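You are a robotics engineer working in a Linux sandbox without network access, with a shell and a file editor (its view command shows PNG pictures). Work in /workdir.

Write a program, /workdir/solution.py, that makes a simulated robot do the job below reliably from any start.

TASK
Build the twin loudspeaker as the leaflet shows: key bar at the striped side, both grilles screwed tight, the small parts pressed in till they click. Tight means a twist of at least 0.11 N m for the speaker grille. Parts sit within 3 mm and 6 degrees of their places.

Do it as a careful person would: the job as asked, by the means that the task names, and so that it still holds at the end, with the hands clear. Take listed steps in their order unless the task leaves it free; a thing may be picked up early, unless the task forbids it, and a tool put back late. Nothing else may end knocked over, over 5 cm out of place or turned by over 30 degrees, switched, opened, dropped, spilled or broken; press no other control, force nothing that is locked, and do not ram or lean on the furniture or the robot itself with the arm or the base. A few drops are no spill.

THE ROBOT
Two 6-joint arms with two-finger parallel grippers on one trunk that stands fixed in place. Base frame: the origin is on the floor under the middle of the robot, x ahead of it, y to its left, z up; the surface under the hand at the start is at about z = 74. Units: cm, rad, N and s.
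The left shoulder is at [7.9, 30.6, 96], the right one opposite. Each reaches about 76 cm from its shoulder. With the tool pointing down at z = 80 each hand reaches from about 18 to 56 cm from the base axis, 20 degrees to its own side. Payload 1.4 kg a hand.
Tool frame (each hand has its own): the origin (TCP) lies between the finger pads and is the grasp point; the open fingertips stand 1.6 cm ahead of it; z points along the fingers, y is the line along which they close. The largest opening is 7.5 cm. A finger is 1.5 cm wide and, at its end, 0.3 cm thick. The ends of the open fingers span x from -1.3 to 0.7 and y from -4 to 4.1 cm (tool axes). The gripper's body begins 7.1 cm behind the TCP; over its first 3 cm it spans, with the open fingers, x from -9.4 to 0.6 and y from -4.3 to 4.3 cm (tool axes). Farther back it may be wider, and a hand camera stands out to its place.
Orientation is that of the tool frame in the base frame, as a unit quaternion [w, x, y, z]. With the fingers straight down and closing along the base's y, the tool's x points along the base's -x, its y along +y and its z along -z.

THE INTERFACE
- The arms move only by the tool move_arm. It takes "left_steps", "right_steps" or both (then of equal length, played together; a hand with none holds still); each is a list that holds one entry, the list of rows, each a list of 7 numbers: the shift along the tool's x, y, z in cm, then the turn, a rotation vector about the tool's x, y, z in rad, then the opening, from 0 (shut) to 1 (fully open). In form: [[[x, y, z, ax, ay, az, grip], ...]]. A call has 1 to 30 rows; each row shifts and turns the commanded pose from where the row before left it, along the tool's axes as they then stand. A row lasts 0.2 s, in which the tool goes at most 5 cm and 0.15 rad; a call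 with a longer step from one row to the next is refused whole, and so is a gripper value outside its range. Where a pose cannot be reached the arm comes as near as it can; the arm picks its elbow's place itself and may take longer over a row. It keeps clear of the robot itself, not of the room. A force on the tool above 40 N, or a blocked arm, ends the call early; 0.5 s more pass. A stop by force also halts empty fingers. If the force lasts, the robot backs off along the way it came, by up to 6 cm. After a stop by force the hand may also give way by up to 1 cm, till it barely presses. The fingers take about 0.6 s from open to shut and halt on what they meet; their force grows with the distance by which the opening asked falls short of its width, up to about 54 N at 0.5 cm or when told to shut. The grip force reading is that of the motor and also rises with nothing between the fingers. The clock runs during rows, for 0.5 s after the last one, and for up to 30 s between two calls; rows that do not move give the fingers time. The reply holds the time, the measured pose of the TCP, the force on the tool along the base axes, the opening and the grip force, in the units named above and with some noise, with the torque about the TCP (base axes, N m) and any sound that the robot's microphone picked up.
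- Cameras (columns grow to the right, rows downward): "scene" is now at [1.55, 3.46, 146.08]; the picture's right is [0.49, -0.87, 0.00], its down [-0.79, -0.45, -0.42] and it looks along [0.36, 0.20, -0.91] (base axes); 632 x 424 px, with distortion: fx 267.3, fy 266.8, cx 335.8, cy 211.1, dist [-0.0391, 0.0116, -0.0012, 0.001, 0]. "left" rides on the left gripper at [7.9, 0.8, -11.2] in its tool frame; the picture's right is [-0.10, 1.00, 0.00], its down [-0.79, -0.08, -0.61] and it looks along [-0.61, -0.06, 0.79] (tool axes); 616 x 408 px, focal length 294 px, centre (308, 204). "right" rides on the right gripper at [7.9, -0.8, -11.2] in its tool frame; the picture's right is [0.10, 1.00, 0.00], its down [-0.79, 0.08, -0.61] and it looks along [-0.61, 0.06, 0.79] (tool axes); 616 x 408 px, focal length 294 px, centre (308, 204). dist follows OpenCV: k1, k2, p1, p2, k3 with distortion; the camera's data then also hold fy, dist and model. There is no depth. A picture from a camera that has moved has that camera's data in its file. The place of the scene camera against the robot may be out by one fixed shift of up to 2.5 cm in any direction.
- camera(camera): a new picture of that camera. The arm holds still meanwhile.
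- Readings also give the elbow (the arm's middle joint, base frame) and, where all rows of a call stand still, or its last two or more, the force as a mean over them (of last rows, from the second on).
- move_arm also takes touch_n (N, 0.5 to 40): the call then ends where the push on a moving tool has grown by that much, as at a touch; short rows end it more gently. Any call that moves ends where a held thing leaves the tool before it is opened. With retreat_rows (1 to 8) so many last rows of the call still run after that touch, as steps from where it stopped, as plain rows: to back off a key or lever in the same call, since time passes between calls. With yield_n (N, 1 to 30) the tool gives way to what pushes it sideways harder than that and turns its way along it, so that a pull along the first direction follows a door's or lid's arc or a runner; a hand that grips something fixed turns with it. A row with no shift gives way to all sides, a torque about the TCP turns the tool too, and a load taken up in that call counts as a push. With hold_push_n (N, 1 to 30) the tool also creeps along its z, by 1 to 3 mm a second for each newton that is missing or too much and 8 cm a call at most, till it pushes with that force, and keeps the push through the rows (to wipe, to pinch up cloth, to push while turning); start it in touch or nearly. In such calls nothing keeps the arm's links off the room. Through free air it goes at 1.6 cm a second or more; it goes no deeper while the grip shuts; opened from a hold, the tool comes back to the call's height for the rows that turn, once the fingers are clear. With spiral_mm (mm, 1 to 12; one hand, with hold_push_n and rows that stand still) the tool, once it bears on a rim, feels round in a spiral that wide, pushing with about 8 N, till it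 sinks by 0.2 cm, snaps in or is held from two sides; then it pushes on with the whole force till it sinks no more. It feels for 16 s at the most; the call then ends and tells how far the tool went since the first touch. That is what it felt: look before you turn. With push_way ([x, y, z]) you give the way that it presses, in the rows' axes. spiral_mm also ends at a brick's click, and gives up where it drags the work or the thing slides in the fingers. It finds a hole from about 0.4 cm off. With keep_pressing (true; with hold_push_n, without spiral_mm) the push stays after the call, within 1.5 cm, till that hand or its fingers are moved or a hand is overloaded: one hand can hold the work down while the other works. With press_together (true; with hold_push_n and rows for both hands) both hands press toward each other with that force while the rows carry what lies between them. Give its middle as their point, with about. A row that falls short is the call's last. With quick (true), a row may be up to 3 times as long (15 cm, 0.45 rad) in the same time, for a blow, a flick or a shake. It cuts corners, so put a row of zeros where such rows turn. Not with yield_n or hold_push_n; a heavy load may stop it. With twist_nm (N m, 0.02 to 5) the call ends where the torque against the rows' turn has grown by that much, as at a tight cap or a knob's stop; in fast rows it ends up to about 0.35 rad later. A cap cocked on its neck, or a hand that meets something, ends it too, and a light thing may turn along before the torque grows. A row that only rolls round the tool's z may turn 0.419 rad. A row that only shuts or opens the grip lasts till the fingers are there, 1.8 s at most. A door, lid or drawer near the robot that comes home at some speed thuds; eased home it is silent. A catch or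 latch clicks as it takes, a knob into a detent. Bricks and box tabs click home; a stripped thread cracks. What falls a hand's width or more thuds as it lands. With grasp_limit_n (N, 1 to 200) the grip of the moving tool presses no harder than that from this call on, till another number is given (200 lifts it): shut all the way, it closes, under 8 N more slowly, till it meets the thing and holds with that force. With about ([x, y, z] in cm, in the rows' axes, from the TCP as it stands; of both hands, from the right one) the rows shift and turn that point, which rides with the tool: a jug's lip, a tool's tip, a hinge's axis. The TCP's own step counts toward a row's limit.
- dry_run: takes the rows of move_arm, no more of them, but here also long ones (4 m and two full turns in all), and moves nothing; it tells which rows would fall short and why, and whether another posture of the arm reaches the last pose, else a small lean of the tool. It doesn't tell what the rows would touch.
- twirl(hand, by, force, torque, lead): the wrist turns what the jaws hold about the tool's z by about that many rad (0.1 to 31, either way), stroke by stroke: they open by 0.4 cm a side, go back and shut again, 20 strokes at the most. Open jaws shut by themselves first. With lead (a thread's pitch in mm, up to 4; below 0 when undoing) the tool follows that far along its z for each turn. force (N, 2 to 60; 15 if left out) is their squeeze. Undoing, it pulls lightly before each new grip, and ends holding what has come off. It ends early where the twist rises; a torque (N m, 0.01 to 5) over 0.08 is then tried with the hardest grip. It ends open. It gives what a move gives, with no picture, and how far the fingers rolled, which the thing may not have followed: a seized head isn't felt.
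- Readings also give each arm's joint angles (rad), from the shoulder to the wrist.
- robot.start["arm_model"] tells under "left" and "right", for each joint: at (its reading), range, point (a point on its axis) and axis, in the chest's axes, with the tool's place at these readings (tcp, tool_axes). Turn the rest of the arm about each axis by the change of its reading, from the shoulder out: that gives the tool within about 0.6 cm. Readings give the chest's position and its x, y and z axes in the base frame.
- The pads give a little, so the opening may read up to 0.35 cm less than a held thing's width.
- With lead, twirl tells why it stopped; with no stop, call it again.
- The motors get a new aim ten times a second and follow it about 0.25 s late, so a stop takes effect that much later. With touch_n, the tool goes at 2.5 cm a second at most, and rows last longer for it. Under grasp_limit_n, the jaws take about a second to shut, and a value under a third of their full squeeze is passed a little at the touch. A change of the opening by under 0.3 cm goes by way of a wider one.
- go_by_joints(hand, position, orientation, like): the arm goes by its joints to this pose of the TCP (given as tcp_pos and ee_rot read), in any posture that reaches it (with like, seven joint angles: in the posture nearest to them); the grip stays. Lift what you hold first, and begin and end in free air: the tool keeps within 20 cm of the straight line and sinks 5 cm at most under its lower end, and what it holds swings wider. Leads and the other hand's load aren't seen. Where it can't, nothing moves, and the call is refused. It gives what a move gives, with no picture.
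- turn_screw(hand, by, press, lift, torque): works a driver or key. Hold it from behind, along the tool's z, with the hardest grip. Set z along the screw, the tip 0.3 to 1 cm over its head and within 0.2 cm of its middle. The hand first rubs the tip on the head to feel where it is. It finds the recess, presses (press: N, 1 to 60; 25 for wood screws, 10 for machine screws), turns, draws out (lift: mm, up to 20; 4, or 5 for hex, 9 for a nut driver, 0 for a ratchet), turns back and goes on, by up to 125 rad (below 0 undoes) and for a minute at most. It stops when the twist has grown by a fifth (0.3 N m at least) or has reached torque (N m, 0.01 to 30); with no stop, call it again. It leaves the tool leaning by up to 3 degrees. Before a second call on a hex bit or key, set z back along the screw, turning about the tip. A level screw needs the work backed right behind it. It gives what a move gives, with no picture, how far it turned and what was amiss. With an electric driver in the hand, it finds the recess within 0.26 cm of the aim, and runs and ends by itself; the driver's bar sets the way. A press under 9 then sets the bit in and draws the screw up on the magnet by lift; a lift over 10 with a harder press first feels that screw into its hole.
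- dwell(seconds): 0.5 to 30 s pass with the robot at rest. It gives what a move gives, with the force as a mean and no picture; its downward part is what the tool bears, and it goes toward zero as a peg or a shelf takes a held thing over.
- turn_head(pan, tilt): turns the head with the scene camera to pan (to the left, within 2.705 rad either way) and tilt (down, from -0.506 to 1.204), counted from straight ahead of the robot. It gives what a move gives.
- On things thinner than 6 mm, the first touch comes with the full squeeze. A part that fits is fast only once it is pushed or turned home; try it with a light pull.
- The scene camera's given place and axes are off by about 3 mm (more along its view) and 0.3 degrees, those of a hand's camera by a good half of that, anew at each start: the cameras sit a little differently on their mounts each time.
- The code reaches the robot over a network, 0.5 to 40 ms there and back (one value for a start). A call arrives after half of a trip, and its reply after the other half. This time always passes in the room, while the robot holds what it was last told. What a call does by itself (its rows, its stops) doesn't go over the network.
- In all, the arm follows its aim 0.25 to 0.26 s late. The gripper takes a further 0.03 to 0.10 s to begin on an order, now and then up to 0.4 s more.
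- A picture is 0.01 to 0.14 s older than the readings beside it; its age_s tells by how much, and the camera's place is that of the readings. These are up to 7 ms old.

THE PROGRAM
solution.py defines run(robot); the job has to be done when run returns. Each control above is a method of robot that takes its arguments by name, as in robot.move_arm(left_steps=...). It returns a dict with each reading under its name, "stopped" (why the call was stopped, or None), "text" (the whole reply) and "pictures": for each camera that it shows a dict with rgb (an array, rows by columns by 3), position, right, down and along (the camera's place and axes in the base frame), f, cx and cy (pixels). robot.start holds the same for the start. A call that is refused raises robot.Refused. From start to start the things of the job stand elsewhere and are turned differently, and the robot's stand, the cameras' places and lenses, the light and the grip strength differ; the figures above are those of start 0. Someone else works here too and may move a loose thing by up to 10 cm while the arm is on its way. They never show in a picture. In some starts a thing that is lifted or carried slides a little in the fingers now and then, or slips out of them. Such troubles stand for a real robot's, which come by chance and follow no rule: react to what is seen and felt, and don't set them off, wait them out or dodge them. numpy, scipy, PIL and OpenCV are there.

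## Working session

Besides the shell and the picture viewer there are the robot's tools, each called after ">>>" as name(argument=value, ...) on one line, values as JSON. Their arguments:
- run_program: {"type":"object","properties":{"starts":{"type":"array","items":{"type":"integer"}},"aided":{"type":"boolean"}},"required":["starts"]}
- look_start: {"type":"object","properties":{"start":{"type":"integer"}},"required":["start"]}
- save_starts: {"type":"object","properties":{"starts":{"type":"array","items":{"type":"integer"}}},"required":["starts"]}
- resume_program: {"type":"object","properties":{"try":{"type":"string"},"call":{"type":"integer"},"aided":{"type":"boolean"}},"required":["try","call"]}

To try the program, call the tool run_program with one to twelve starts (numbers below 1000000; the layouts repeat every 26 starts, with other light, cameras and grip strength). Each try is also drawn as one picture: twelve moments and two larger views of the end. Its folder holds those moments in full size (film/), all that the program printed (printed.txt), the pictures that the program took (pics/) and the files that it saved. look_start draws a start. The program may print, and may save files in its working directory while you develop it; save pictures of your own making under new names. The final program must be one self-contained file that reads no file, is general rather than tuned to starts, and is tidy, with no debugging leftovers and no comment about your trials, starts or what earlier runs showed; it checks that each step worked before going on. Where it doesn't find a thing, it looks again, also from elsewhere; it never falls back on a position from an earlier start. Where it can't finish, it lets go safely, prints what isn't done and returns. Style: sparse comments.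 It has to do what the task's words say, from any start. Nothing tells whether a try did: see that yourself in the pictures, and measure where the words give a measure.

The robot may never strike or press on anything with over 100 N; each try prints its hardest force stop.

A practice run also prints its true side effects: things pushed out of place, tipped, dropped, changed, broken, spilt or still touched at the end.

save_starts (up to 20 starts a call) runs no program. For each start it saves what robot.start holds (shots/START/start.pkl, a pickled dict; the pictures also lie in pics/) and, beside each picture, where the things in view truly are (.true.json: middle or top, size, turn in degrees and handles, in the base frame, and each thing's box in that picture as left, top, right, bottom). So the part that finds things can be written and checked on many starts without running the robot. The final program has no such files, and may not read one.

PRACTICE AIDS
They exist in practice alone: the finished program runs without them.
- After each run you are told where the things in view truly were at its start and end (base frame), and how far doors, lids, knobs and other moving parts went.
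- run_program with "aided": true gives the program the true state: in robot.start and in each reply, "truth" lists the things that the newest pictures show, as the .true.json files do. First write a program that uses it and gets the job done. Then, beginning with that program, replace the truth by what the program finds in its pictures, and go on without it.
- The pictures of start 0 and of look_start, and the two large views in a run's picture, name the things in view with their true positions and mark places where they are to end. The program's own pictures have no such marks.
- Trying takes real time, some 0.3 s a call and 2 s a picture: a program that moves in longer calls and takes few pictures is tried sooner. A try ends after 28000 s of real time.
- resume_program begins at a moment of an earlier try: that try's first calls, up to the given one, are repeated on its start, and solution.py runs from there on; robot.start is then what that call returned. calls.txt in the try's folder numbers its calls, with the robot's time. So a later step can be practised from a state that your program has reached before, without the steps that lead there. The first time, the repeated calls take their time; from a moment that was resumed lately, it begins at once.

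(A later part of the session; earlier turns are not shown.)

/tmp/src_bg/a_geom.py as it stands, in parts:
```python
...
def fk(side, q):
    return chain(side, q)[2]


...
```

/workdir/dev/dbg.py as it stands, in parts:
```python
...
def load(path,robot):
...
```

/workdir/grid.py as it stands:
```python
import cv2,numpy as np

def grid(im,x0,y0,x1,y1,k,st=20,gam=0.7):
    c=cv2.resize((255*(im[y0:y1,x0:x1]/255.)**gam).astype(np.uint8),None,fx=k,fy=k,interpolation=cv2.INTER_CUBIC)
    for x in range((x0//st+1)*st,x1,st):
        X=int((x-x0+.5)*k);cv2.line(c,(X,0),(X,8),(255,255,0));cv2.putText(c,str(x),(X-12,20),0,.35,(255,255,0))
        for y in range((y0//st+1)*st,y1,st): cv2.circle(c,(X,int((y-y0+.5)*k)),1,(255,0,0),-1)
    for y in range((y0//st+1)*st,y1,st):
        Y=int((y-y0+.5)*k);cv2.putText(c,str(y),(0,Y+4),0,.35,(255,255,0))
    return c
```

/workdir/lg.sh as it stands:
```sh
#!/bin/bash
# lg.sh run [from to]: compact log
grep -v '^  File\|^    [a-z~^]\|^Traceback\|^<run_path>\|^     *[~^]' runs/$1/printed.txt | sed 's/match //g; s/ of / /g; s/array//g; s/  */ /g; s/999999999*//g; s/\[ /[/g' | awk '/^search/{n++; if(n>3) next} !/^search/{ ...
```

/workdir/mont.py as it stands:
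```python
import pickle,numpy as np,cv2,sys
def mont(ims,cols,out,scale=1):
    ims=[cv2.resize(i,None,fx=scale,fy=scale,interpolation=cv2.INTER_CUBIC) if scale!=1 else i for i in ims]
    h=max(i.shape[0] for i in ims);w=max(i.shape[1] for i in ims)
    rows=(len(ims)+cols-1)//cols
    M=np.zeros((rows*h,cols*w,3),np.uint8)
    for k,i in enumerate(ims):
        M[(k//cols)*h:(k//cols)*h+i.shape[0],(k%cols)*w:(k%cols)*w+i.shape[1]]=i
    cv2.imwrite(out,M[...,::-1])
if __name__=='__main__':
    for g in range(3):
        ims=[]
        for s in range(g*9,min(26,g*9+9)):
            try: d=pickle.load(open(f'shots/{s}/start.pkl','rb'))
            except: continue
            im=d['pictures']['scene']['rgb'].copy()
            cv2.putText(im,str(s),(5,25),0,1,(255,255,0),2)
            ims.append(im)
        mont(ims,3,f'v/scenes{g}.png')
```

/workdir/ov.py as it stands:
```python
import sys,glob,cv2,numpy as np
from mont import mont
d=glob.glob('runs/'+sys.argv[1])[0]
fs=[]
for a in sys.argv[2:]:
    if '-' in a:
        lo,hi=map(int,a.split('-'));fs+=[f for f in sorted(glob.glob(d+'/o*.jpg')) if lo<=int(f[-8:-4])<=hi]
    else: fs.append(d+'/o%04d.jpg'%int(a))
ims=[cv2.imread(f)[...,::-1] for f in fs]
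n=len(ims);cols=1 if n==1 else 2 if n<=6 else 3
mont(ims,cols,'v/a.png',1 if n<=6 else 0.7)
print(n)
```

```bash
cd /workdir && cat src/b_track.py
```

```text
# ---------------------------------------------------------------- shapes and edge tracking

ANY, LIGHT, DARK, TEAL, RED, BLUE, GREEN, YELLOW, GREY, ORANGE = range(10)
CUES = unit([(0, 0, 0), (1, 1, 1), (-1, -1, -1), (-1, 0.35, 0.65), (1, -0.6, -0.4), (-0.7, -0.3, 1),
             (-0.8, 1, -0.2), (0.6, 0.4, -1), (1, -0.5, -0.5), (0.7, -0.1, -0.7)])


def circle(x, y, r, z, n=16):
    a = np.arange(n) * 2 * PI / n
    return np.c_[x + r * np.cos(a), y + r * np.sin(a), np.full(n, z)]


class Shape:
    """Solids that hide things and sampled edges, in a part's own frame.

    Seen from above, an edge has the part's material on its left. Its cues tell how that side differs
    from the other: one for when both faces at the edge show, one for when it is an outline."""

    def __init__(self, gap=0.25):
        self.gap = gap
        self.boxes, self.drums, self.cones, self.lumps = [], [], [], []
        self.E = np.zeros((0, 11))
        self.pen(1).paint(None)

    def paint(self, colour):
        self.colour = colour
        return self

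    def lump(self, P):
        if self.colour:
            self.lumps.append((np.array(P, float), self.colour))
        return self

    def pen(self, weight, crease=ANY, outline=None, under=False, rounded=0.0):
        self.ink = [weight, crease, crease if outline is None else outline, -1 if under else 1, rounded]
        return self

    def add(self, P, T):
        self.E = np.r_[self.E, np.c_[P, T, np.tile(self.ink, (len(P), 1))]]
        return self

    def line(self, a, b, trim=0.06):
        a, b = np.array(a, float), np.array(b, float)
        d, t = norm(b - a) - 2 * trim, unit(b - a)
        n = max(1, int(round(d / self.gap)))
        return self.add(a + t * (trim + (np.arange(n)[:, None] + 0.5) * d / n), np.tile(t, (n, 1)))

    def rect(self, x, y, hx, hy, z, trim=0.06, hole=False):
        xy = [(x - hx, y - hy), (x + hx, y - hy), (x + hx, y + hy), (x - hx, y + hy)][::-1 if hole else 1]
        for a, b in zip(xy, xy[1:] + xy[:1]):
            self.line([*a, z], [*b, z], trim)
        return self

    def uprights(self, x, y, hx, hy, z0, z1):
        for a, b in ((1, 1), (1, -1), (-1, 1), (-1, -1)):
            self.line([x + a * hx, y + b * hy, z0], [x + a * hx, y + b * hy, z1])
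        return self

    def ring(self, x, y, r, z, hole=False):
        n = max(12, int(round(2 * PI * r / self.gap)))
        a = (np.arange(n) + 0.5) * 2 * PI / n
        return self.add(np.c_[x + r * np.cos(a), y + r * np.sin(a), np.full(n, z)],
                        np.c_[-np.sin(a), np.cos(a), np.zeros(n)] * (-1 if hole else 1))

    def flank(self, x, y, r0, z0, r1, z1):
        self.cones.append((x, y, r0, z0, r1, z1, self.ink))
        return self

    def box(self, x, y, hx, hy, z0, z1, holes=()):
        self.boxes.append((np.array([x - hx, y - hy, z0]), np.array([x + hx, y + hy, z1]), holes))
        return self.lump([(x + a, y + b, z) for a in (-hx, hx) for b in (-hy, hy) for z in (z0, z1)])

    def drum(self, x, y, r, z0, z1, bore=0.0):
        self.drums.append((x, y, r, z0, z1, bore))
        return self.lump(np.r_[circle(x, y, r, z0), circle(x, y, r, z1)])

    def turned(self, r, z0, z1, side, top=LIGHT, rounded=0.0):
        """A cylinder about the z axis with its edges."""
        self.drum(0, 0, r - 0.1 * rounded, z0, z1 - 0.3 * rounded)
        self.pen(1, top, top if side == ANY else side, rounded=rounded).ring(0, 0, r, z1)
        weight = 0.5 if side == ANY else 1
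        return self.pen(weight, ANY, side, True).ring(0, 0, r, z0).pen(weight, side).flank(0, 0, r, z0, r, z1 - rounded)

    def block(self, hx, hy, z0, z1, side, rounded=0.0):
        cut, trim = 0.3 * rounded, rounded + 0.06
        self.box(0, 0, hx - cut, hy - cut, z0 + cut, z1 - cut)
        self.pen(1, LIGHT, LIGHT if side == ANY else side, rounded=rounded).rect(0, 0, hx, hy, z1, trim)
        return self.pen(0.5 if side == ANY else 1, ANY, side, True, rounded).rect(0, 0, hx, hy, z0, trim)

    def distance(self, P):
        """How far each point is from the nearest solid; below zero inside it."""
        out = np.full(len(P), np.inf)
        for lo, hi, _ in self.boxes:
            d = np.maximum(lo - P, P - hi)
            out = np.minimum(out, norm(np.maximum(d, 0)) + np.minimum(d.max(1), 0))
        for x, y, r, z0, z1, bore in self.drums:
            s = np.hypot(P[:, 0] - x, P[:, 1] - y)
            a, b = np.maximum(s - r, bore - s if bore else -r), np.maximum(z0 - P[:, 2], P[:, 2] - z1)
            out = np.minimum(out, np.hypot(np.maximum(a, 0), np.maximum(b, 0)) + np.minimum(np.maximum(a, b), 0))
        return out

    def edges(self, eye):
        """Points, tangents, weights and cues of all samples, with the outlines of round bodies seen from eye."""
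        rows = [self.E]
        for x, y, r0, z0, r1, z1, ink in self.cones:
            d = np.hypot(eye[0] - x, eye[1] - y)
            c = (r0 * (z1 - z0) + (r1 - r0) * (eye[2] - z0)) / max(d * (z1 - z0), 1e-6)
            if abs(c) < 0.95:
                n = max(2, int(round(np.hypot(z1 - z0, r1 - r0) / self.gap)))
                u = ((np.arange(n) + 0.5) / n)[:, None]
                for s in (1, -1):
                    a = np.arctan2(eye[1] - y, eye[0] - x) + s * np.arccos(c)
                    lo = np.array([x + r0 * np.cos(a), y + r0 * np.sin(a), z0])
                    hi = np.array([x + r1 * np.cos(a), y + r1 * np.sin(a), z1])
                    rows.append(np.c_[lo + u * (hi - lo), np.tile([*(s * unit(hi - lo)), *ink], (n, 1))])
        E = np.concatenate(rows)
        P, T = E[:, :3], E[:, 3:6]
        above = np.where((eye[2] > P[:, 2]) | (T[:, 2] != 0), 1, -1)
        out = np.cross(T, UP)
        crease = ((out * (eye - P)).sum(1) > 0.3) & (above == E[:, 9])
        corner, graze = out + E[:, 9:10] * UP, unit(np.cross(T, eye - P))
        bulge = np.where(crease[:, None], corner * 0.707, graze * np.sign((graze * corner).sum(1))[:, None])
        return (P + E[:, 10:] * (bulge - corner), T * above[:, None], E[:, 6] * np.where(crease & (E[:, 10] > 0.06), 0.3, 1),
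                np.where(crease, E[:, 7], E[:, 8]).astype(int))

    def hides(self, P, eye, grow=-0.012):
        """Which of the points P lie behind a solid, seen from eye."""
        D = eye - P
        D = np.where(np.abs(D) < 1e-9, 1e-9, D)
        out = np.zeros(len(P), bool)

        def inside(t, x, y, r):
            return np.hypot(P[:, 0] + t * D[:, 0] - x, P[:, 1] + t * D[:, 1] - y) < r

        for lo, hi, holes in self.boxes:
            a, b = (lo - grow - P) / D, (hi + grow - P) / D
            t0, t1 = np.maximum(np.minimum(a, b).max(1), 0), np.minimum(np.maximum(a, b).min(1), 1)
            hit = t0 < t1
            for x, y, r in holes:
                hit &= ~(inside(t0, x, y, r - grow) & inside(t1, x, y, r - grow))
            out |= hit
        dd = D[:, 0] ** 2 + D[:, 1] ** 2
        for x, y, r, z0, z1, bore in self.drums:
            ox, oy = P[:, 0] - x, P[:, 1] - y
            mid = -(ox * D[:, 0] + oy * D[:, 1]) / dd
            half = np.sqrt(np.maximum(mid ** 2 - (ox ** 2 + oy ** 2 - (r + grow) ** 2) / dd, 0))
            a, b = (z0 - grow - P[:, 2]) / D[:, 2], (z1 + grow - P[:, 2]) / D[:, 2]
            t0 = np.maximum(np.maximum(mid - half, np.minimum(a, b)), 0)
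            t1 = np.minimum(np.minimum(mid + half, np.maximum(a, b)), 1)
            hit = t0 < t1
            if bore:
                hit &= ~(inside(t0, x, y, bore - grow) & inside(t1, x, y, bore - grow))
            out |= hit
        return out


class View:
    """A picture, its lens, and the camera's pose as far as it is known."""

    def __init__(self, pic):
        self.rgb = np.ascontiguousarray(pic["rgb"])
        self.h, self.w = self.rgb.shape[:2]
        self.f = np.array([pic["f"], pic.get("fy", pic["f"])], float)
        self.c = np.array([pic["cx"], pic["cy"]], float) - 0.5
        self.dist = np.array(pic["dist"], float) if "dist" in pic else None
        U, _, V = np.linalg.svd(np.c_[pic["right"], pic["down"], pic["along"]])
        self.told = Pose(pic["position"], U @ V)
        self.cam = self.told
        self.blind = np.zeros((self.h, self.w), bool)
        self.soft = cv2.GaussianBlur(self.rgb.astype(np.float32), (0, 0), 0.6)
        self.tone = 110 * np.log(1 + self.soft / 40)
        self.slope = self.owner = self.errors = self.colours = None

    def lens(self, Q):
        x = Q[..., :2] / np.maximum(Q[..., 2:], 0.5)
        if self.dist is not None:
            k1, k2, p1, p2, k3 = self.dist
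            r = np.minimum((x ** 2).sum(-1), 3.0)
            a, b = x[..., 0], x[..., 1]
            g = 1 + r * (k1 + r * (k2 + r * k3))
            x = np.stack([a * g + 2 * p1 * a * b + p2 * (r + 2 * a * a),
                          b * g + p1 * (r + 2 * b * b) + 2 * p2 * a * b], -1)
        return x * self.f + self.c

    def project(self, P):
        return self.lens(self.cam.inv(P))

    def ray(self, uv):
        x = (np.asarray(uv, float) - self.c) / self.f
        one = np.ones(x.shape[:-1] + (1,))
        y = x
        for _ in range(0 if self.dist is None else 6):
            y = y + x - (self.lens(np.concatenate([y, one], -1)) - self.c) / self.f
        return np.concatenate([y, one], -1) @ self.cam.R.T

    def at_height(self, uv, z):
        d = self.ray(uv)
        return self.cam.p + d * ((z - self.cam.p[2]) / np.minimum(d[..., 2:], -1e-3))

    def clear(self, uv, border=3):
        u, v = uv[..., 0], uv[..., 1]
        ok = (u > border) & (u < self.w - 1 - border) & (v > border) & (v < self.h - 1 - border)
        return ok & ~self.blind[np.clip(np.rint(v), 0, self.h - 1).astype(int),
                                np.clip(np.rint(u), 0, self.w - 1).astype(int)]

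    def sample(self, uv, img=None):
        uv = np.asarray(uv, np.float32)
        flat_uv = uv.reshape(-1, 2)
        pad = np.zeros((-len(flat_uv) % 512, 2), np.float32)
        grid = np.r_[flat_uv, pad].reshape(-1, 512, 2)
        img = self.tone if img is None else img
        out = cv2.remap(img, grid, None, cv2.INTER_LINEAR, borderMode=cv2.BORDER_REPLICATE)
        return out.reshape(-1, *img.shape[2:])[:len(flat_uv)].reshape(*uv.shape[:-1], *img.shape[2:])

    def outline(self, shape, pose, others=()):
        """The visible edge samples of a shape: points, pixels, inward pixel normals, weights and cues."""
        eye = pose.inv(self.cam.p)
        P, T, W, C = shape.edges(eye)
        Q = self.cam.inv(pose(P))
        uv = self.lens(Q)
        k = np.flatnonzero(self.clear(uv) & (Q[:, 2] > 3))
        k = k[~shape.hides(P[k], eye)]
        for other, at, grow in others:
            k = k[~other.hides(at.inv(pose(P[k])), at.inv(self.cam.p), grow)]
        t = (self.project(pose(P[k] + 0.01 * T[k])) - uv[k]) * 100 * shape.gap
        return P[k], uv[k], unit(t)[:, ::-1] * [1, -1], W[k] * np.minimum(norm(t) / 3, 1), C[k]

    def snap(self, uv, n, cue, reach):
        """Offset to the likeliest edge near each sample, and its strength."""
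        s = np.arange(-reach - 1, reach + 1.25, 0.5)
        t = n[:, ::-1] * [1, -1]
        pts = uv[:, None, None] + s[None, :, None, None] * n[:, None, None] \
            + np.array([-1.0, 0, 1.0])[None, None, :, None] * t[:, None, None]
        prof = self.sample(pts, self.soft).mean(2)
        step = (prof[:, 2:] - prof[:, :-2]) / np.sqrt(3)
        gain = 110 / (40 + prof[:, 1:-1])

        def strength(step):
            return np.where(cue[:, None] == ANY, norm(step), (step * CUES[cue][:, None]).sum(2))

        g = strength(step * gain)
        ok = self.clear(pts[:, 1:-1, 1], 1)
        mid = g[:, 1:-1]
        peak = (mid >= g[:, :-2]) & (mid > g[:, 2:]) & (mid > 0) & ok[:, :-2] & ok[:, 2:]
        score = peak * mid / (np.abs(mid) + 8) * np.exp(-0.7 * (s[2:-2] / reach) ** 2)
        i, j = np.arange(len(uv)), score.argmax(1) + 1
        found, g = score.max(1) > 0, strength(step * gain[i, j][:, None])
        j = np.clip(j - 1 + np.argmax([g[i, j - 1], g[i, j], g[i, j + 1]], 0), 1, g.shape[1] - 2)
        a, b, c = g[i, j - 1], g[i, j], g[i, j + 1]
        return found * (s[j + 1] + np.clip(0.25 * (a - c) / np.minimum(a - 2 * b + c, -1e-6), -0.5, 0.5)), b * found

    def shift_scores(self, uv, n, w, cue, reach):
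        """How well the samples lie on edges, for every picture shift up to reach."""
        r = int(min(reach, 79))
        if self.slope is None:
            self.slope = [np.pad(cv2.Sobel(self.tone, cv2.CV_32F, i, 1 - i, scale=0.125 / 3 ** 0.5)
                                 * ~self.blind[..., None], ((80, 80), (80, 80), (0, 0))) for i in (1, 0)]
        px = np.rint(uv).astype(int) + 80
        lo, hi = px.min(0) - r, px.max(0) + r + 1
        gx, gy = (g[lo[1]:hi[1], lo[0]:hi[0]] for g in self.slope)
        way = np.rint(np.arctan2(n[:, 1], n[:, 0]) / (PI / 8)).astype(int) % np.where(cue == ANY, 8, 16)
        total = np.zeros((2 * r + 1, 2 * r + 1), np.float32)
        for c in set(cue):
            ax, ay = (gx, gy) if c == ANY else (g @ CUES[c].astype(np.float32) for g in (gx, gy))
            for k in set(way[cue == c]):
                co, si = float(np.cos(k * PI / 8)), float(np.sin(k * PI / 8))
                across, along = ax * co + ay * si, ay * co - ax * si
                g = (across ** 2 - along ** 2).sum(2) if c == ANY else across * np.abs(across) - along ** 2
                g = np.maximum(g, 0)
                g = cv2.GaussianBlur(g / (g + 6), (0, 0), 0.8)
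                pick = (cue == c) & (way == k)
                for (u, v), wk in zip(px[pick] - lo, w[pick]):
                    total += wk * g[v - r:v + r + 1, u - r:u + r + 1]
        return total / max(w.sum(), 1e-6)


class Fit:
    def __init__(self, pose, info, match, count):
        self.pose, self.info, self.match, self.count = pose, info, match, count

    def __repr__(self):
        return "match %.2f of %d" % (self.match, self.count)


def prior_info(sigma):
    return np.diag(1 / np.asarray(sigma, float) ** 2)


def track(view, shape, start, info, others=(), reaches=(5, 3, 2, 1.5, 1.5), mean=None):
    """Refine a shape's pose in a view; info is the prior's information about mean."""
    pose, mean = start, mean or start
    H, match, total = np.zeros((6, 6)), 0.0, 0.0
    for reach in reaches:
        P, uv, n, w, cue = view.outline(shape, pose, others)
        if len(P) < 6:
            return Fit(pose, np.zeros((6, 6)), 0.0, 0)
        d, g = view.snap(uv, n, cue, reach)
        goal = ((uv + d[:, None] * n) * n).sum(1)
        sure = g * g / (g * g + 25)
        X = pose(P)
        dn = np.stack([((view.project(X + e * 0.01) - uv) * n).sum(1) * 100 for e in np.eye(3)], 1)
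        J = np.c_[dn, np.cross(X - pose.p, dn)]
        scale = min(1.0, 60 / w.sum()) / 0.5 ** 2
        for width in (reach, 0.7 * reach, 0.5 * reach):
            r = goal - (view.project(pose(P)) * n).sum(1)
            k = scale * w * sure / (1 + (r / max(width, 0.6)) ** 2) ** 2
            H = J.T @ (J * k[:, None])
            pose = pose.nudged(np.linalg.solve(H + info, J.T @ (k * r) + info @ mean.minus(pose)))
        r = goal - (view.project(pose(P)) * n).sum(1)
        total = w.sum()
        match = (w * g * g / (g * g + 4) * np.exp(-(r / 0.9) ** 2)).sum() / total
    return Fit(pose, H, match, total)


def seek(view, shape, start, info, reach, others=(), nudges=np.zeros((1, 6)), reaches=(5, 4, 3, 2, 1.5, 1.5), tries=3):
    """Like track, after a coarse search over picture shifts for each of the nudged poses."""
    found = []
    for nudge in nudges:
        pose = start.nudged(nudge)
        P, uv, n, w, cue = view.outline(shape, pose, others)
        if len(P) < 6:
            continue
        k = slice(None, None, max(1, len(P) // 300))
        score = view.shift_scores(uv[k], n[k], w[k], cue[k], reach)
        peaks = np.argwhere(score == ndimage.maximum_filter(score, 5))
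        for v, u in peaks[np.argsort(-score[tuple(peaks.T)])[:tries]]:
            found.append((score[v, u], pose, pose(P).mean(0), np.array([u, v]) - len(score) // 2))
    best = Fit(start, np.zeros((6, 6)), 0.0, 0)
    for _, pose, mid, shift in sorted(found, key=lambda f: -f[0])[:tries]:
        at = view.project(mid)
        G = np.stack([(view.project(mid + e * 0.01) - at) * 100 for e in np.eye(3)], 1)
        J = np.c_[G, -G @ skew(mid - pose.p)]
        pose = pose.nudged(np.linalg.solve(J.T @ J + info, J.T @ shift))
        fit = track(view, shape, pose, info, others, reaches, start)
        if fit.match > best.match:
            best = fit
    return best
```

```bash
cd /workdir && W=220 ./lg.sh 032_start42 | tail -50 | head -40; ls runs/032_start42/o*.jpg | tail -30 | tr '\n' ' '
```

```text
fit baffle at 37.9, 30.7 left pitch 10 cost 1.3 short 0.0
 grip miss [0.29 -0.09 -0.41] width 2.39 2.4 50.3 386
 hosts [0.00 0] [0]Looking for the case again.
 390
 held 0.79 659 0 [0.35 3.79 2.25] [-0.06 0.58 -0.14] 394
 set down [-0.86 0.17 0. ] [0.02 0.39 -0.01]
fit baffle at 47.9, 32.0 left pitch 10 cost 1.1 short 0.0
 grip miss [0.11 -0.38 0.33] width 2.37 2.4 49.7 413
 hosts [0.00 0] [0]Looking for the case again.
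 417
 held 0.78 656 0 [0.28 3.8 2.14] [0.11 0.56 0.35] 421
 set down [-0.11 -0.13 0.3 ] [0.11 -0.1 0.07]
fit baffle at 48.0, 32.0 left pitch 10 cost 1.1 short 0.0
 grip miss [1.09 -0.37 0.85] width 2.36 2.4 50.1 442
 hosts [0.56 9] [8] held 0.77 658 0 [0.19 3.79 2.17] [-0.19 -0.01 -29.11] 446
 hosts [0.00 0] [2]Looking for the case again.
 449
 held 0.78 658 0 [0.19 3.79 2.17] [0.13 0.58 -0.04] 453
 set down [0.32 0.38 -0.09] [0.11 0.23 -0.01]
fit baffle at 48.0, 32.0 left pitch 10 cost 1.1 short 0.0
 grip miss [0.91 0.03 0.56] width 2.37 2.4 50.1 472
 hosts [0.00 0] [0]Looking for the case again.
 476
 held 0.78 654 0 [0.19 3.79 2.19] [-0.29 0.39 0.11] 480
 set down [0.14 0.67 0.01] [0.14 0.16 -0.07]
fit baffle at 48.0, 32.1 left pitch 10 cost 1.1 short 0.0
 grip miss [1.33 -0.1 0.58] width 2.38 2.4 49.7 499
 hosts [0.00 0] [0]Looking for the case again.
 503
 held 0.78 656 0 [0.16 3.8 2.14] [0.25 0.54 0.09] 507
 set down [-0.06 -0. -0.22] [-0.04 0.14 0.01]
fit baffle at 48.0, 32.1 left pitch 10 cost 1.1 short 0.0
 grip miss [1.02 0.32 0.37] width 2.39 2.4 49.6 528
 hosts [0.00 0] [0]Looking for the case again.
 532
 held 0.79 654 0 [0.17 3.79 2.2 ] [-0.04 0.64 -0.04] 536
 set down [0.36 0.83 0.02] [0.08 0.1 0.07]
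fit baffle at 48.0, 32.1 left pitch 10 cost 1.1 short 0.0
 grip miss [0.74 -0.25 0.67] width 2.37 2.4 50.3 556
 hosts [0.54 9] [7] held 0.76 656 0 [0.27 3.79 2.24] [-0.23 -0.04 -29.12] 560
runs/032_start42/o0460.jpg runs/032_start42/o0465.jpg runs/032_start42/o0468.jpg runs/032_start42/o0471.jpg runs/032_start42/o0476.jpg runs/032_start42/o0480.jpg runs/032_start42/o0487.jpg runs/032_start42/o0492.jpg runs/032_start42/o0495.jpg runs/032_start42/o0498.jpg runs/032_start42/o0503.jpg runs/032_start42/o0507.jpg runs/032_start42/o0516.jpg runs/032_start42/o0521.jpg runs/032_start42/o0524.jpg runs/032_start42/o0527.jpg runs/032_start42/o0532.jpg runs/032_start42/o0536.jpg runs/032_start42/o0543.jpg runs/032_start42/o0548.jpg runs/032_start42/o0551.jpg runs/032_start42/o0555.jpg runs/032_start42/o0560.jpg runs/032_start42/o0564.jpg runs/032_start42/o0568.jpg runs/032_start42/o0575.jpg runs/032_start42/o0580.jpg runs/032_start42/o0583.jpg runs/032_start42/o0586.jpg runs/032_start42/o0591.jpg 
```

```bash
cd /workdir && python ov.py 032_start42 386 390 446 449 2>/dev/null || python ov.py 032_start42 380-450
```

```text
16
```

View /workdir/v/a.png

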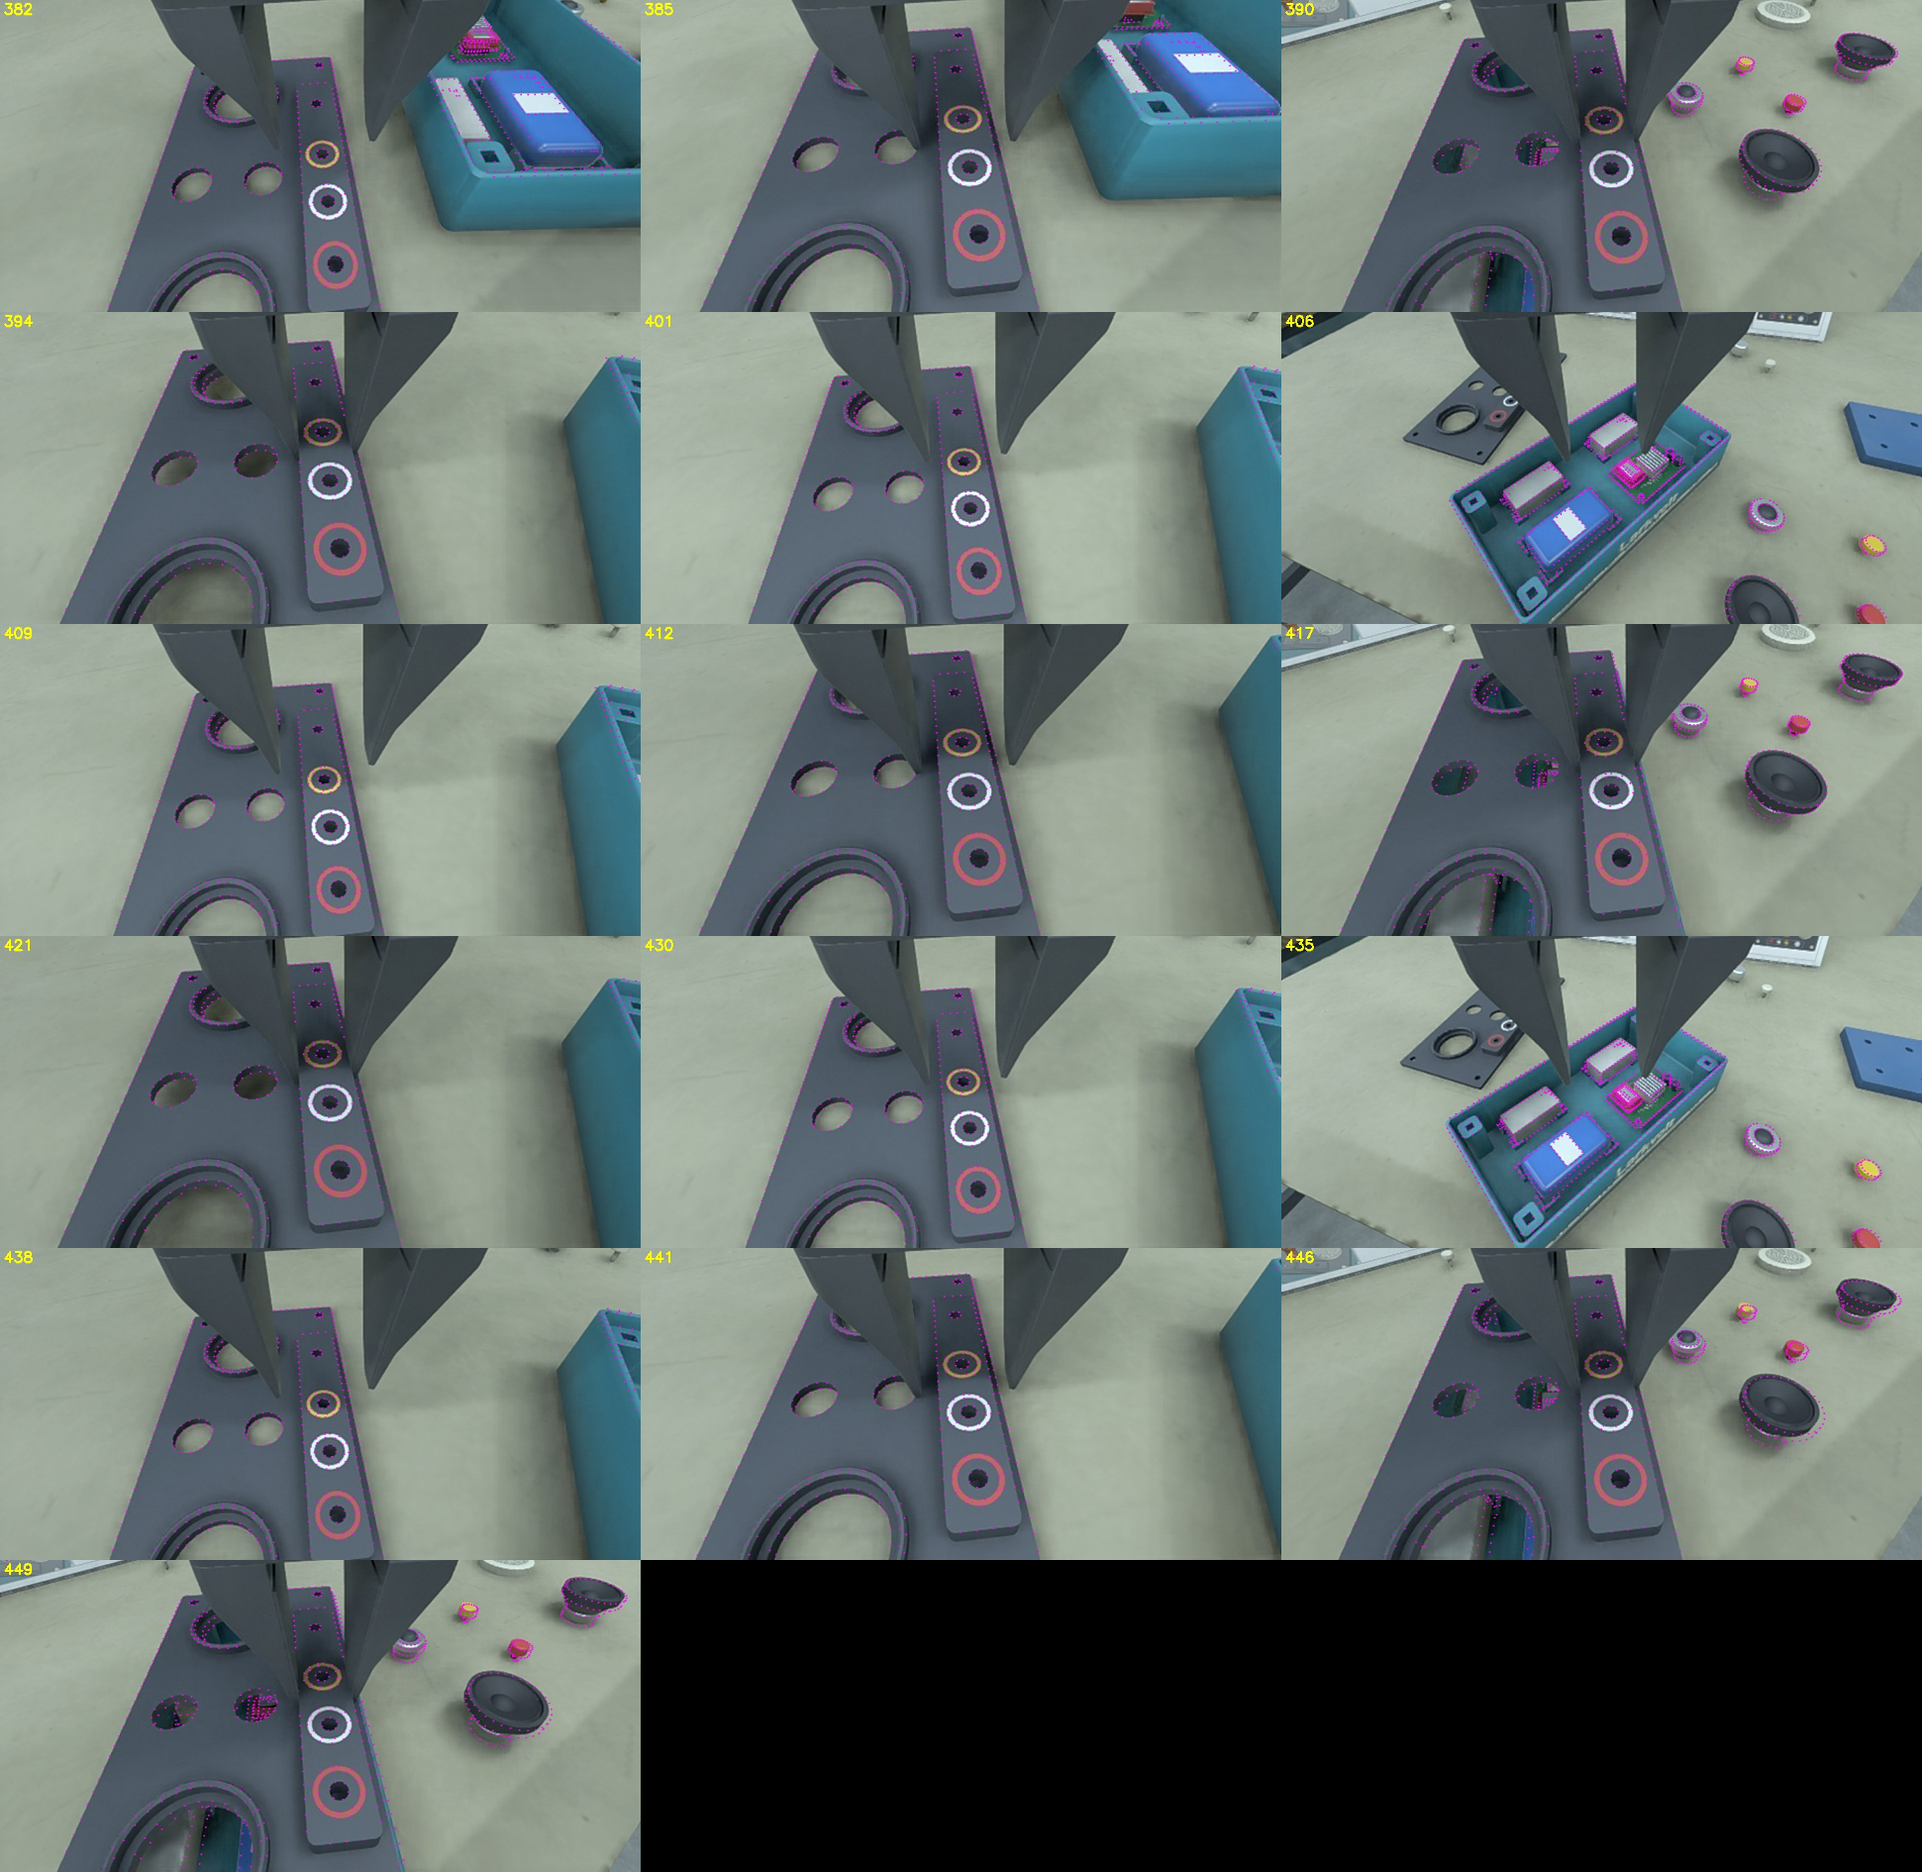

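```bash
cd /workdir && grep -ho "heard[^|]*" runs/0[23]*/printed.txt | sed 's/[0-9.]*//g' | sort | uniq -c | sort -rn | head; grep -B12 -A12 "pop" runs/032_start*/printed.txt | cut -c1-220 | head -70
```

```text
     21 heard: snap
      1 heard: pop
runs/032_start32/printed.txt-shift rivet at 63.9, -11.4 right pitch 33 [38.  2. 74.] tilt 0
runs/032_start32/printed.txt-  grip miss [ 0.74  0.57 -0.13]  width 1.28 of 1.4 25.4 513
runs/032_start32/printed.txt-   held match 0.65 of 57 1 [0.98 0.   2.65] [ 1.37 -1.57 27.46] 517
runs/032_start32/printed.txt-  set down [ 1.05  1.86 -0.96] [ 0.31 -0.18 -0.09]
runs/032_start32/printed.txt-fit rivet at 38.1, 2.2 left pitch 10 cost 0.5 short 0.2
runs/032_start32/printed.txt-  grip miss [-0.71 -0.14 -0.45]  width 1.26 of 1.4 26.0 536
runs/032_start32/printed.txt-   hosts [match 0.80 of 188, match 0.78 of 350] [1, 4]   held match 0.75 of 47 0 [0.37 0.01 2.84] [-0.33 -0.71 55.19] 540
runs/032_start32/printed.txt-   hosts [match 0.78 of 179, match 0.79 of 272] [2, 1]   held match 0.71 of 46 0 [0.37 0.02 2.84] [-0.    0.03 55.96] 544
runs/032_start32/printed.txt-  aligned [-0.17 -0.42 16.42] [0.06 0.01 0.76] 544
runs/032_start32/printed.txt-  lowered [0.37 0.35 7.13] [0.38 0.68 0.73] to 5.549999999999999 545
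runs/032_start32/printed.txt-  #546 move_arm heard: snap
runs/032_start32/printed.txt-  down [-1.27  0.78  0.78] [0.57 1.59 0.71] 546
runs/032_start32/printed.txt:  #547 move_arm heard: pop
runs/032_start32/printed.txt-   hosts [match 0.82 of 199, match 0.81 of 280] [0, 1]  seated? [match 0.81 of 51, match 0.81 of 51] [0, 0] [array([ 0.6, -0.3,  1.5, -1.3,  0.3,  0. ]), array([ 0.8,  0. ,  1.7, -0.2, -0.1, 
runs/032_start32/printed.txt-== state rivet after call 551 real 718 s, cpu 76
runs/032_start32/printed.txt-fit driver at 38.4, -20.8 left pitch 33 cost 1.6 short 0.4
runs/032_start32/printed.txt-  grip miss [-0.46  0.53  0.31]  width 4.3 of 4.4 22.0 558
runs/032_start32/printed.txt-   hosts [match 0.77 of 163, match 0.77 of 278] [1, 1]   held match 0.61 of 113 0 [1.66 0.   3.59] [ 0.21  0.16 36.13] 562
runs/032_start32/printed.txt-   hosts [match 0.73 of 162, match 0.78 of 281] [0, 2]   held match 0.61 of 113 0 [1.66 0.   3.59] [ 0.02  0.33 36.58] 565
runs/032_start32/printed.txt-  aligned [-0.24  0.18 25.22] [-0.01  0.31  0.53] 565
runs/032_start32/printed.txt-  lowered [ 0.44  0.19 15.23] [0.22 0.74 0.45] to 15.600000000000001 566
runs/032_start32/printed.txt-  down [1.57 0.06 6.23] [ 0.05 -0.26  0.05] 568
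runs/032_start32/printed.txt-  bore 3 [1.26 0.19 6.02] [ 0.8 -0.4  4.5] 569
runs/032_start32/printed.txt-   hosts [match 0.80 of 167, match 0.77 of 244] [0, 2]  seated? [match 0.72 of 68, match 0.72 of 70] [0, 1] [array([ 2.2, -0.7,  1.5, -0.9, -0.7,  0. ]), array([ 0.5,  0.2,  0.3, -0.3, -0.2, 
runs/032_start32/printed.txt-== state driver after call 574 real 743 s, cpu 78
```

```bash
cd /workdir && W=200 ./lg.sh 032_start32 | sed -n '/fit driver/,$p' | head -70
```

```text
fit driver at 38.4, -20.8 left pitch 33 cost 1.6 short 0.4
 grip miss [-0.46 0.53 0.31] width 4.3 4.4 22.0 558
 hosts [0.77 163, 0.77 278] [1, 1] held 0.61 113 0 [1.66 0. 3.59] [0.21 0.16 36.13] 562
 hosts [0.73 162, 0.78 281] [0, 2] held 0.61 113 0 [1.66 0. 3.59] [0.02 0.33 36.58] 565
 aligned [-0.24 0.18 25.22] [-0.01 0.31 0.53] 565
 lowered [0.44 0.19 15.23] [0.22 0.74 0.45] to 15.600000000000001 566
 down [1.57 0.06 6.23] [0.05 -0.26 0.05] 568
 bore 3 [1.26 0.19 6.02] [0.8 -0.4 4.5] 569
 hosts [0.80 167, 0.77 244] [0, 2] seated? [0.72 68, 0.72 70] [0, 1] [([2.2, -0.7, 1.5, -0.9, -0.7, 0. ]), ([0.5, 0.2, 0.3, -0.3, -0.2, 0. ])] 574
== state driver after call 574 real 743 s, cpu 78
fit driver at 60.6, -42.1 right pitch 26 cost 1.3 short 0.4
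 grip miss [1.36 -0.53 -0.42] width 4.27 4.4 23.7 585
 hosts [0.87 265, 0.74 381] [4, 1] held 0.76 110 1 [1.18 -0.01 3.76] [-0.18 0.63 75.3 ] 589
 hosts [0.86 260, 0.71 338] [2, 2] held 0.71 110 0 [1.18 -0.01 3.76] [-0.42 0.46 75.52] 593
 aligned [-0.12 -0.53 24.29] [-0.48 0.09 0.38] 593
 lowered [-0.16 -0.96 14.54] [-1.04 0.27 0.32] to 15.600000000000001 594
 down [0.95 1.73 6.16] [0.11 -0.01 -0.06] 596
 bore 3 [0.69 1.45 5.49] [2.7 4. 4.2] 597
 hosts [0.86 276, 0.71 336] [1, 1] seated? [0.59 85, 0.47 106] [5, 9] [([0.5, -4.9, 2.1, -6.5, -0.7, 0. ]), ([0.3, 1.2, 5.6, 0. , 0. , -0. ])] 602
 hosts [0.87 278, 0.79 192] [1, 3] locate 0.74 96 [6.52 0.73 -1.35] [-5.28 -6.11 -90.13] 606
 hosts [0.88 303, 0.72 231] [1, 0] locate 0.59 65 [6.48 0.77 -1.51] [-4.63 -6.4 -90.17] 608
 hosts [0.82 236, 0.81 382] [3, 1] locate 0.73 98 [6.43 0.75 -1.51] [-5.59 -6.22 -90.1 ] 610
Trying again: the driver sits askew.
 610
fit driver at 31.2, 18.7 left pitch 10 cost 1.0 short 0.5
 hosts [0.87 260, 0.83 299] [0, 3] grip miss [-0.71 0.62 -0.77] width 0.0 4.4 0.1 618
Looking for the driver again.
 619
search ['driver'] [57. 6. 74.8] 5.04
search ['driver'] [36. 54. 74.8] 5.02
search ['driver'] [72. 54. 74.8] 4.64
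   (+25 searches)
 #699 move_arm left hand out reach, approached as far as the arm can: row 6 (row 6: the arm would meet the robot's body; short by 0.7 cm and 0.087 rad)
 #702 move_arm left hand out reach, approached as far as the arm can: row 1 (row 1: the arm would meet the robot's body; short by 0.4 cm and 0.017 rad)
Trying again: the left arm was stopped on its way.
 702
search ['driver'] [84. -39. 74.8] 0.34
search ['driver'] [60. 42. 74.8] 1.46
search ['driver'] [39. 42. 74.8] 1.45
   (+21 searches)
 W.attempt(W.fit,seat);save(W,seat.name)
== state failed after call 782 real 1153 s, cpu 189
```

```bash
cd /workdir && cat > /tmp/a.py <<'E'
from lib import *
A=pickle.load(open('runs/032_start32/aims.pkl','rb'))
for n,side,ok,aim,q,bias,f,t in A:
    if 543<=n<=551:
        print(n,side,ok,'lag',np.degrees(aim-q),'q',np.degrees(q),'bias',np.degrees(bias),'tcp',fk(side,q).p,'aim-tcp mm',(fk(side,aim).p-fk(side,q).p)*10,f)
E
cp /tmp/a.py a_.py; python a_.py; sed -n '545,550p' runs/032_start32/calls.txt | cut -c1-200
```

```text
543 left True lag [-0.18 -0.32 -0.05 -0.04 -0.09  0.08] q [ 12.03   4.64 137.8   27.07  87.61  -3.1 ] bias [ 0.   -0.13  0.   -0.05  0.04  0.08] tcp [29.27 24.58 82.13] aim-tcp mm [1.36 0.16 1.41] [ 3.4 -0.1 -2.1]
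545 left True lag [ 0.15  0.74 -0.15 -0.33  0.27  0.25] q [ 11.89   6.97 137.92  25.3   87.75  -3.28] bias [ 0.   -0.11  0.   -0.05  0.04  0.07] tcp [29.37 24.67 81.19] aim-tcp mm [ 0.49 -0.15 -2.39] [ 0.3 -0.7  0.7]
546 left True lag [ 0.1   0.92 -0.06 -0.82  0.18  0.15] q [ 11.84   8.63 137.92  24.57  87.68  -3.32] bias [ 0.   -0.11  0.   -0.05  0.04  0.07] tcp [29.24 24.7  80.55] aim-tcp mm [ 1.38 -0.28 -3.43] [-3.3 -0.6  1.5]
547 left True lag [ 0.01 -0.12  0.15 -0.25  0.04  0.08] q [ 11.82   8.64 137.77  24.77  87.68  -3.33] bias [ 0.   -0.11  0.   -0.05  0.04  0.07] tcp [29.27 24.7  80.59] aim-tcp mm [ 0.28 -0.05 -0.03] [ 0.1 -1.   0.2]
549 left True lag [ 0.14 -0.75  0.05 -0.18  0.24  0.05] q [ 11.67   5.79 137.62  27.25  86.78  -3.18] bias [ 0.   -0.11  0.   -0.05  0.04  0.07] tcp [29.02 24.54 81.76] aim-tcp mm [ 2.24 -0.39  2.66] [ 0.1 -0.6 -2.1]
550 left True lag [ 0.04 -0.36 -0.39  0.15  0.03  0.09] q [ 11.62   3.33 136.07  31.26  86.8   -3.22] bias [ 0.   -0.11  0.   -0.05  0.04  0.07] tcp [28.98 24.58 83.25] aim-tcp mm [ 2.74 -0.71  2.79] [-0.6 -1.  -2. ]
545 776.4 s move_arm
546 777.8 s move_arm
547 778.5 s move_arm
548 779.8 s move_arm
549 781.6 s move_arm
550 782.7 s move_arm
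```

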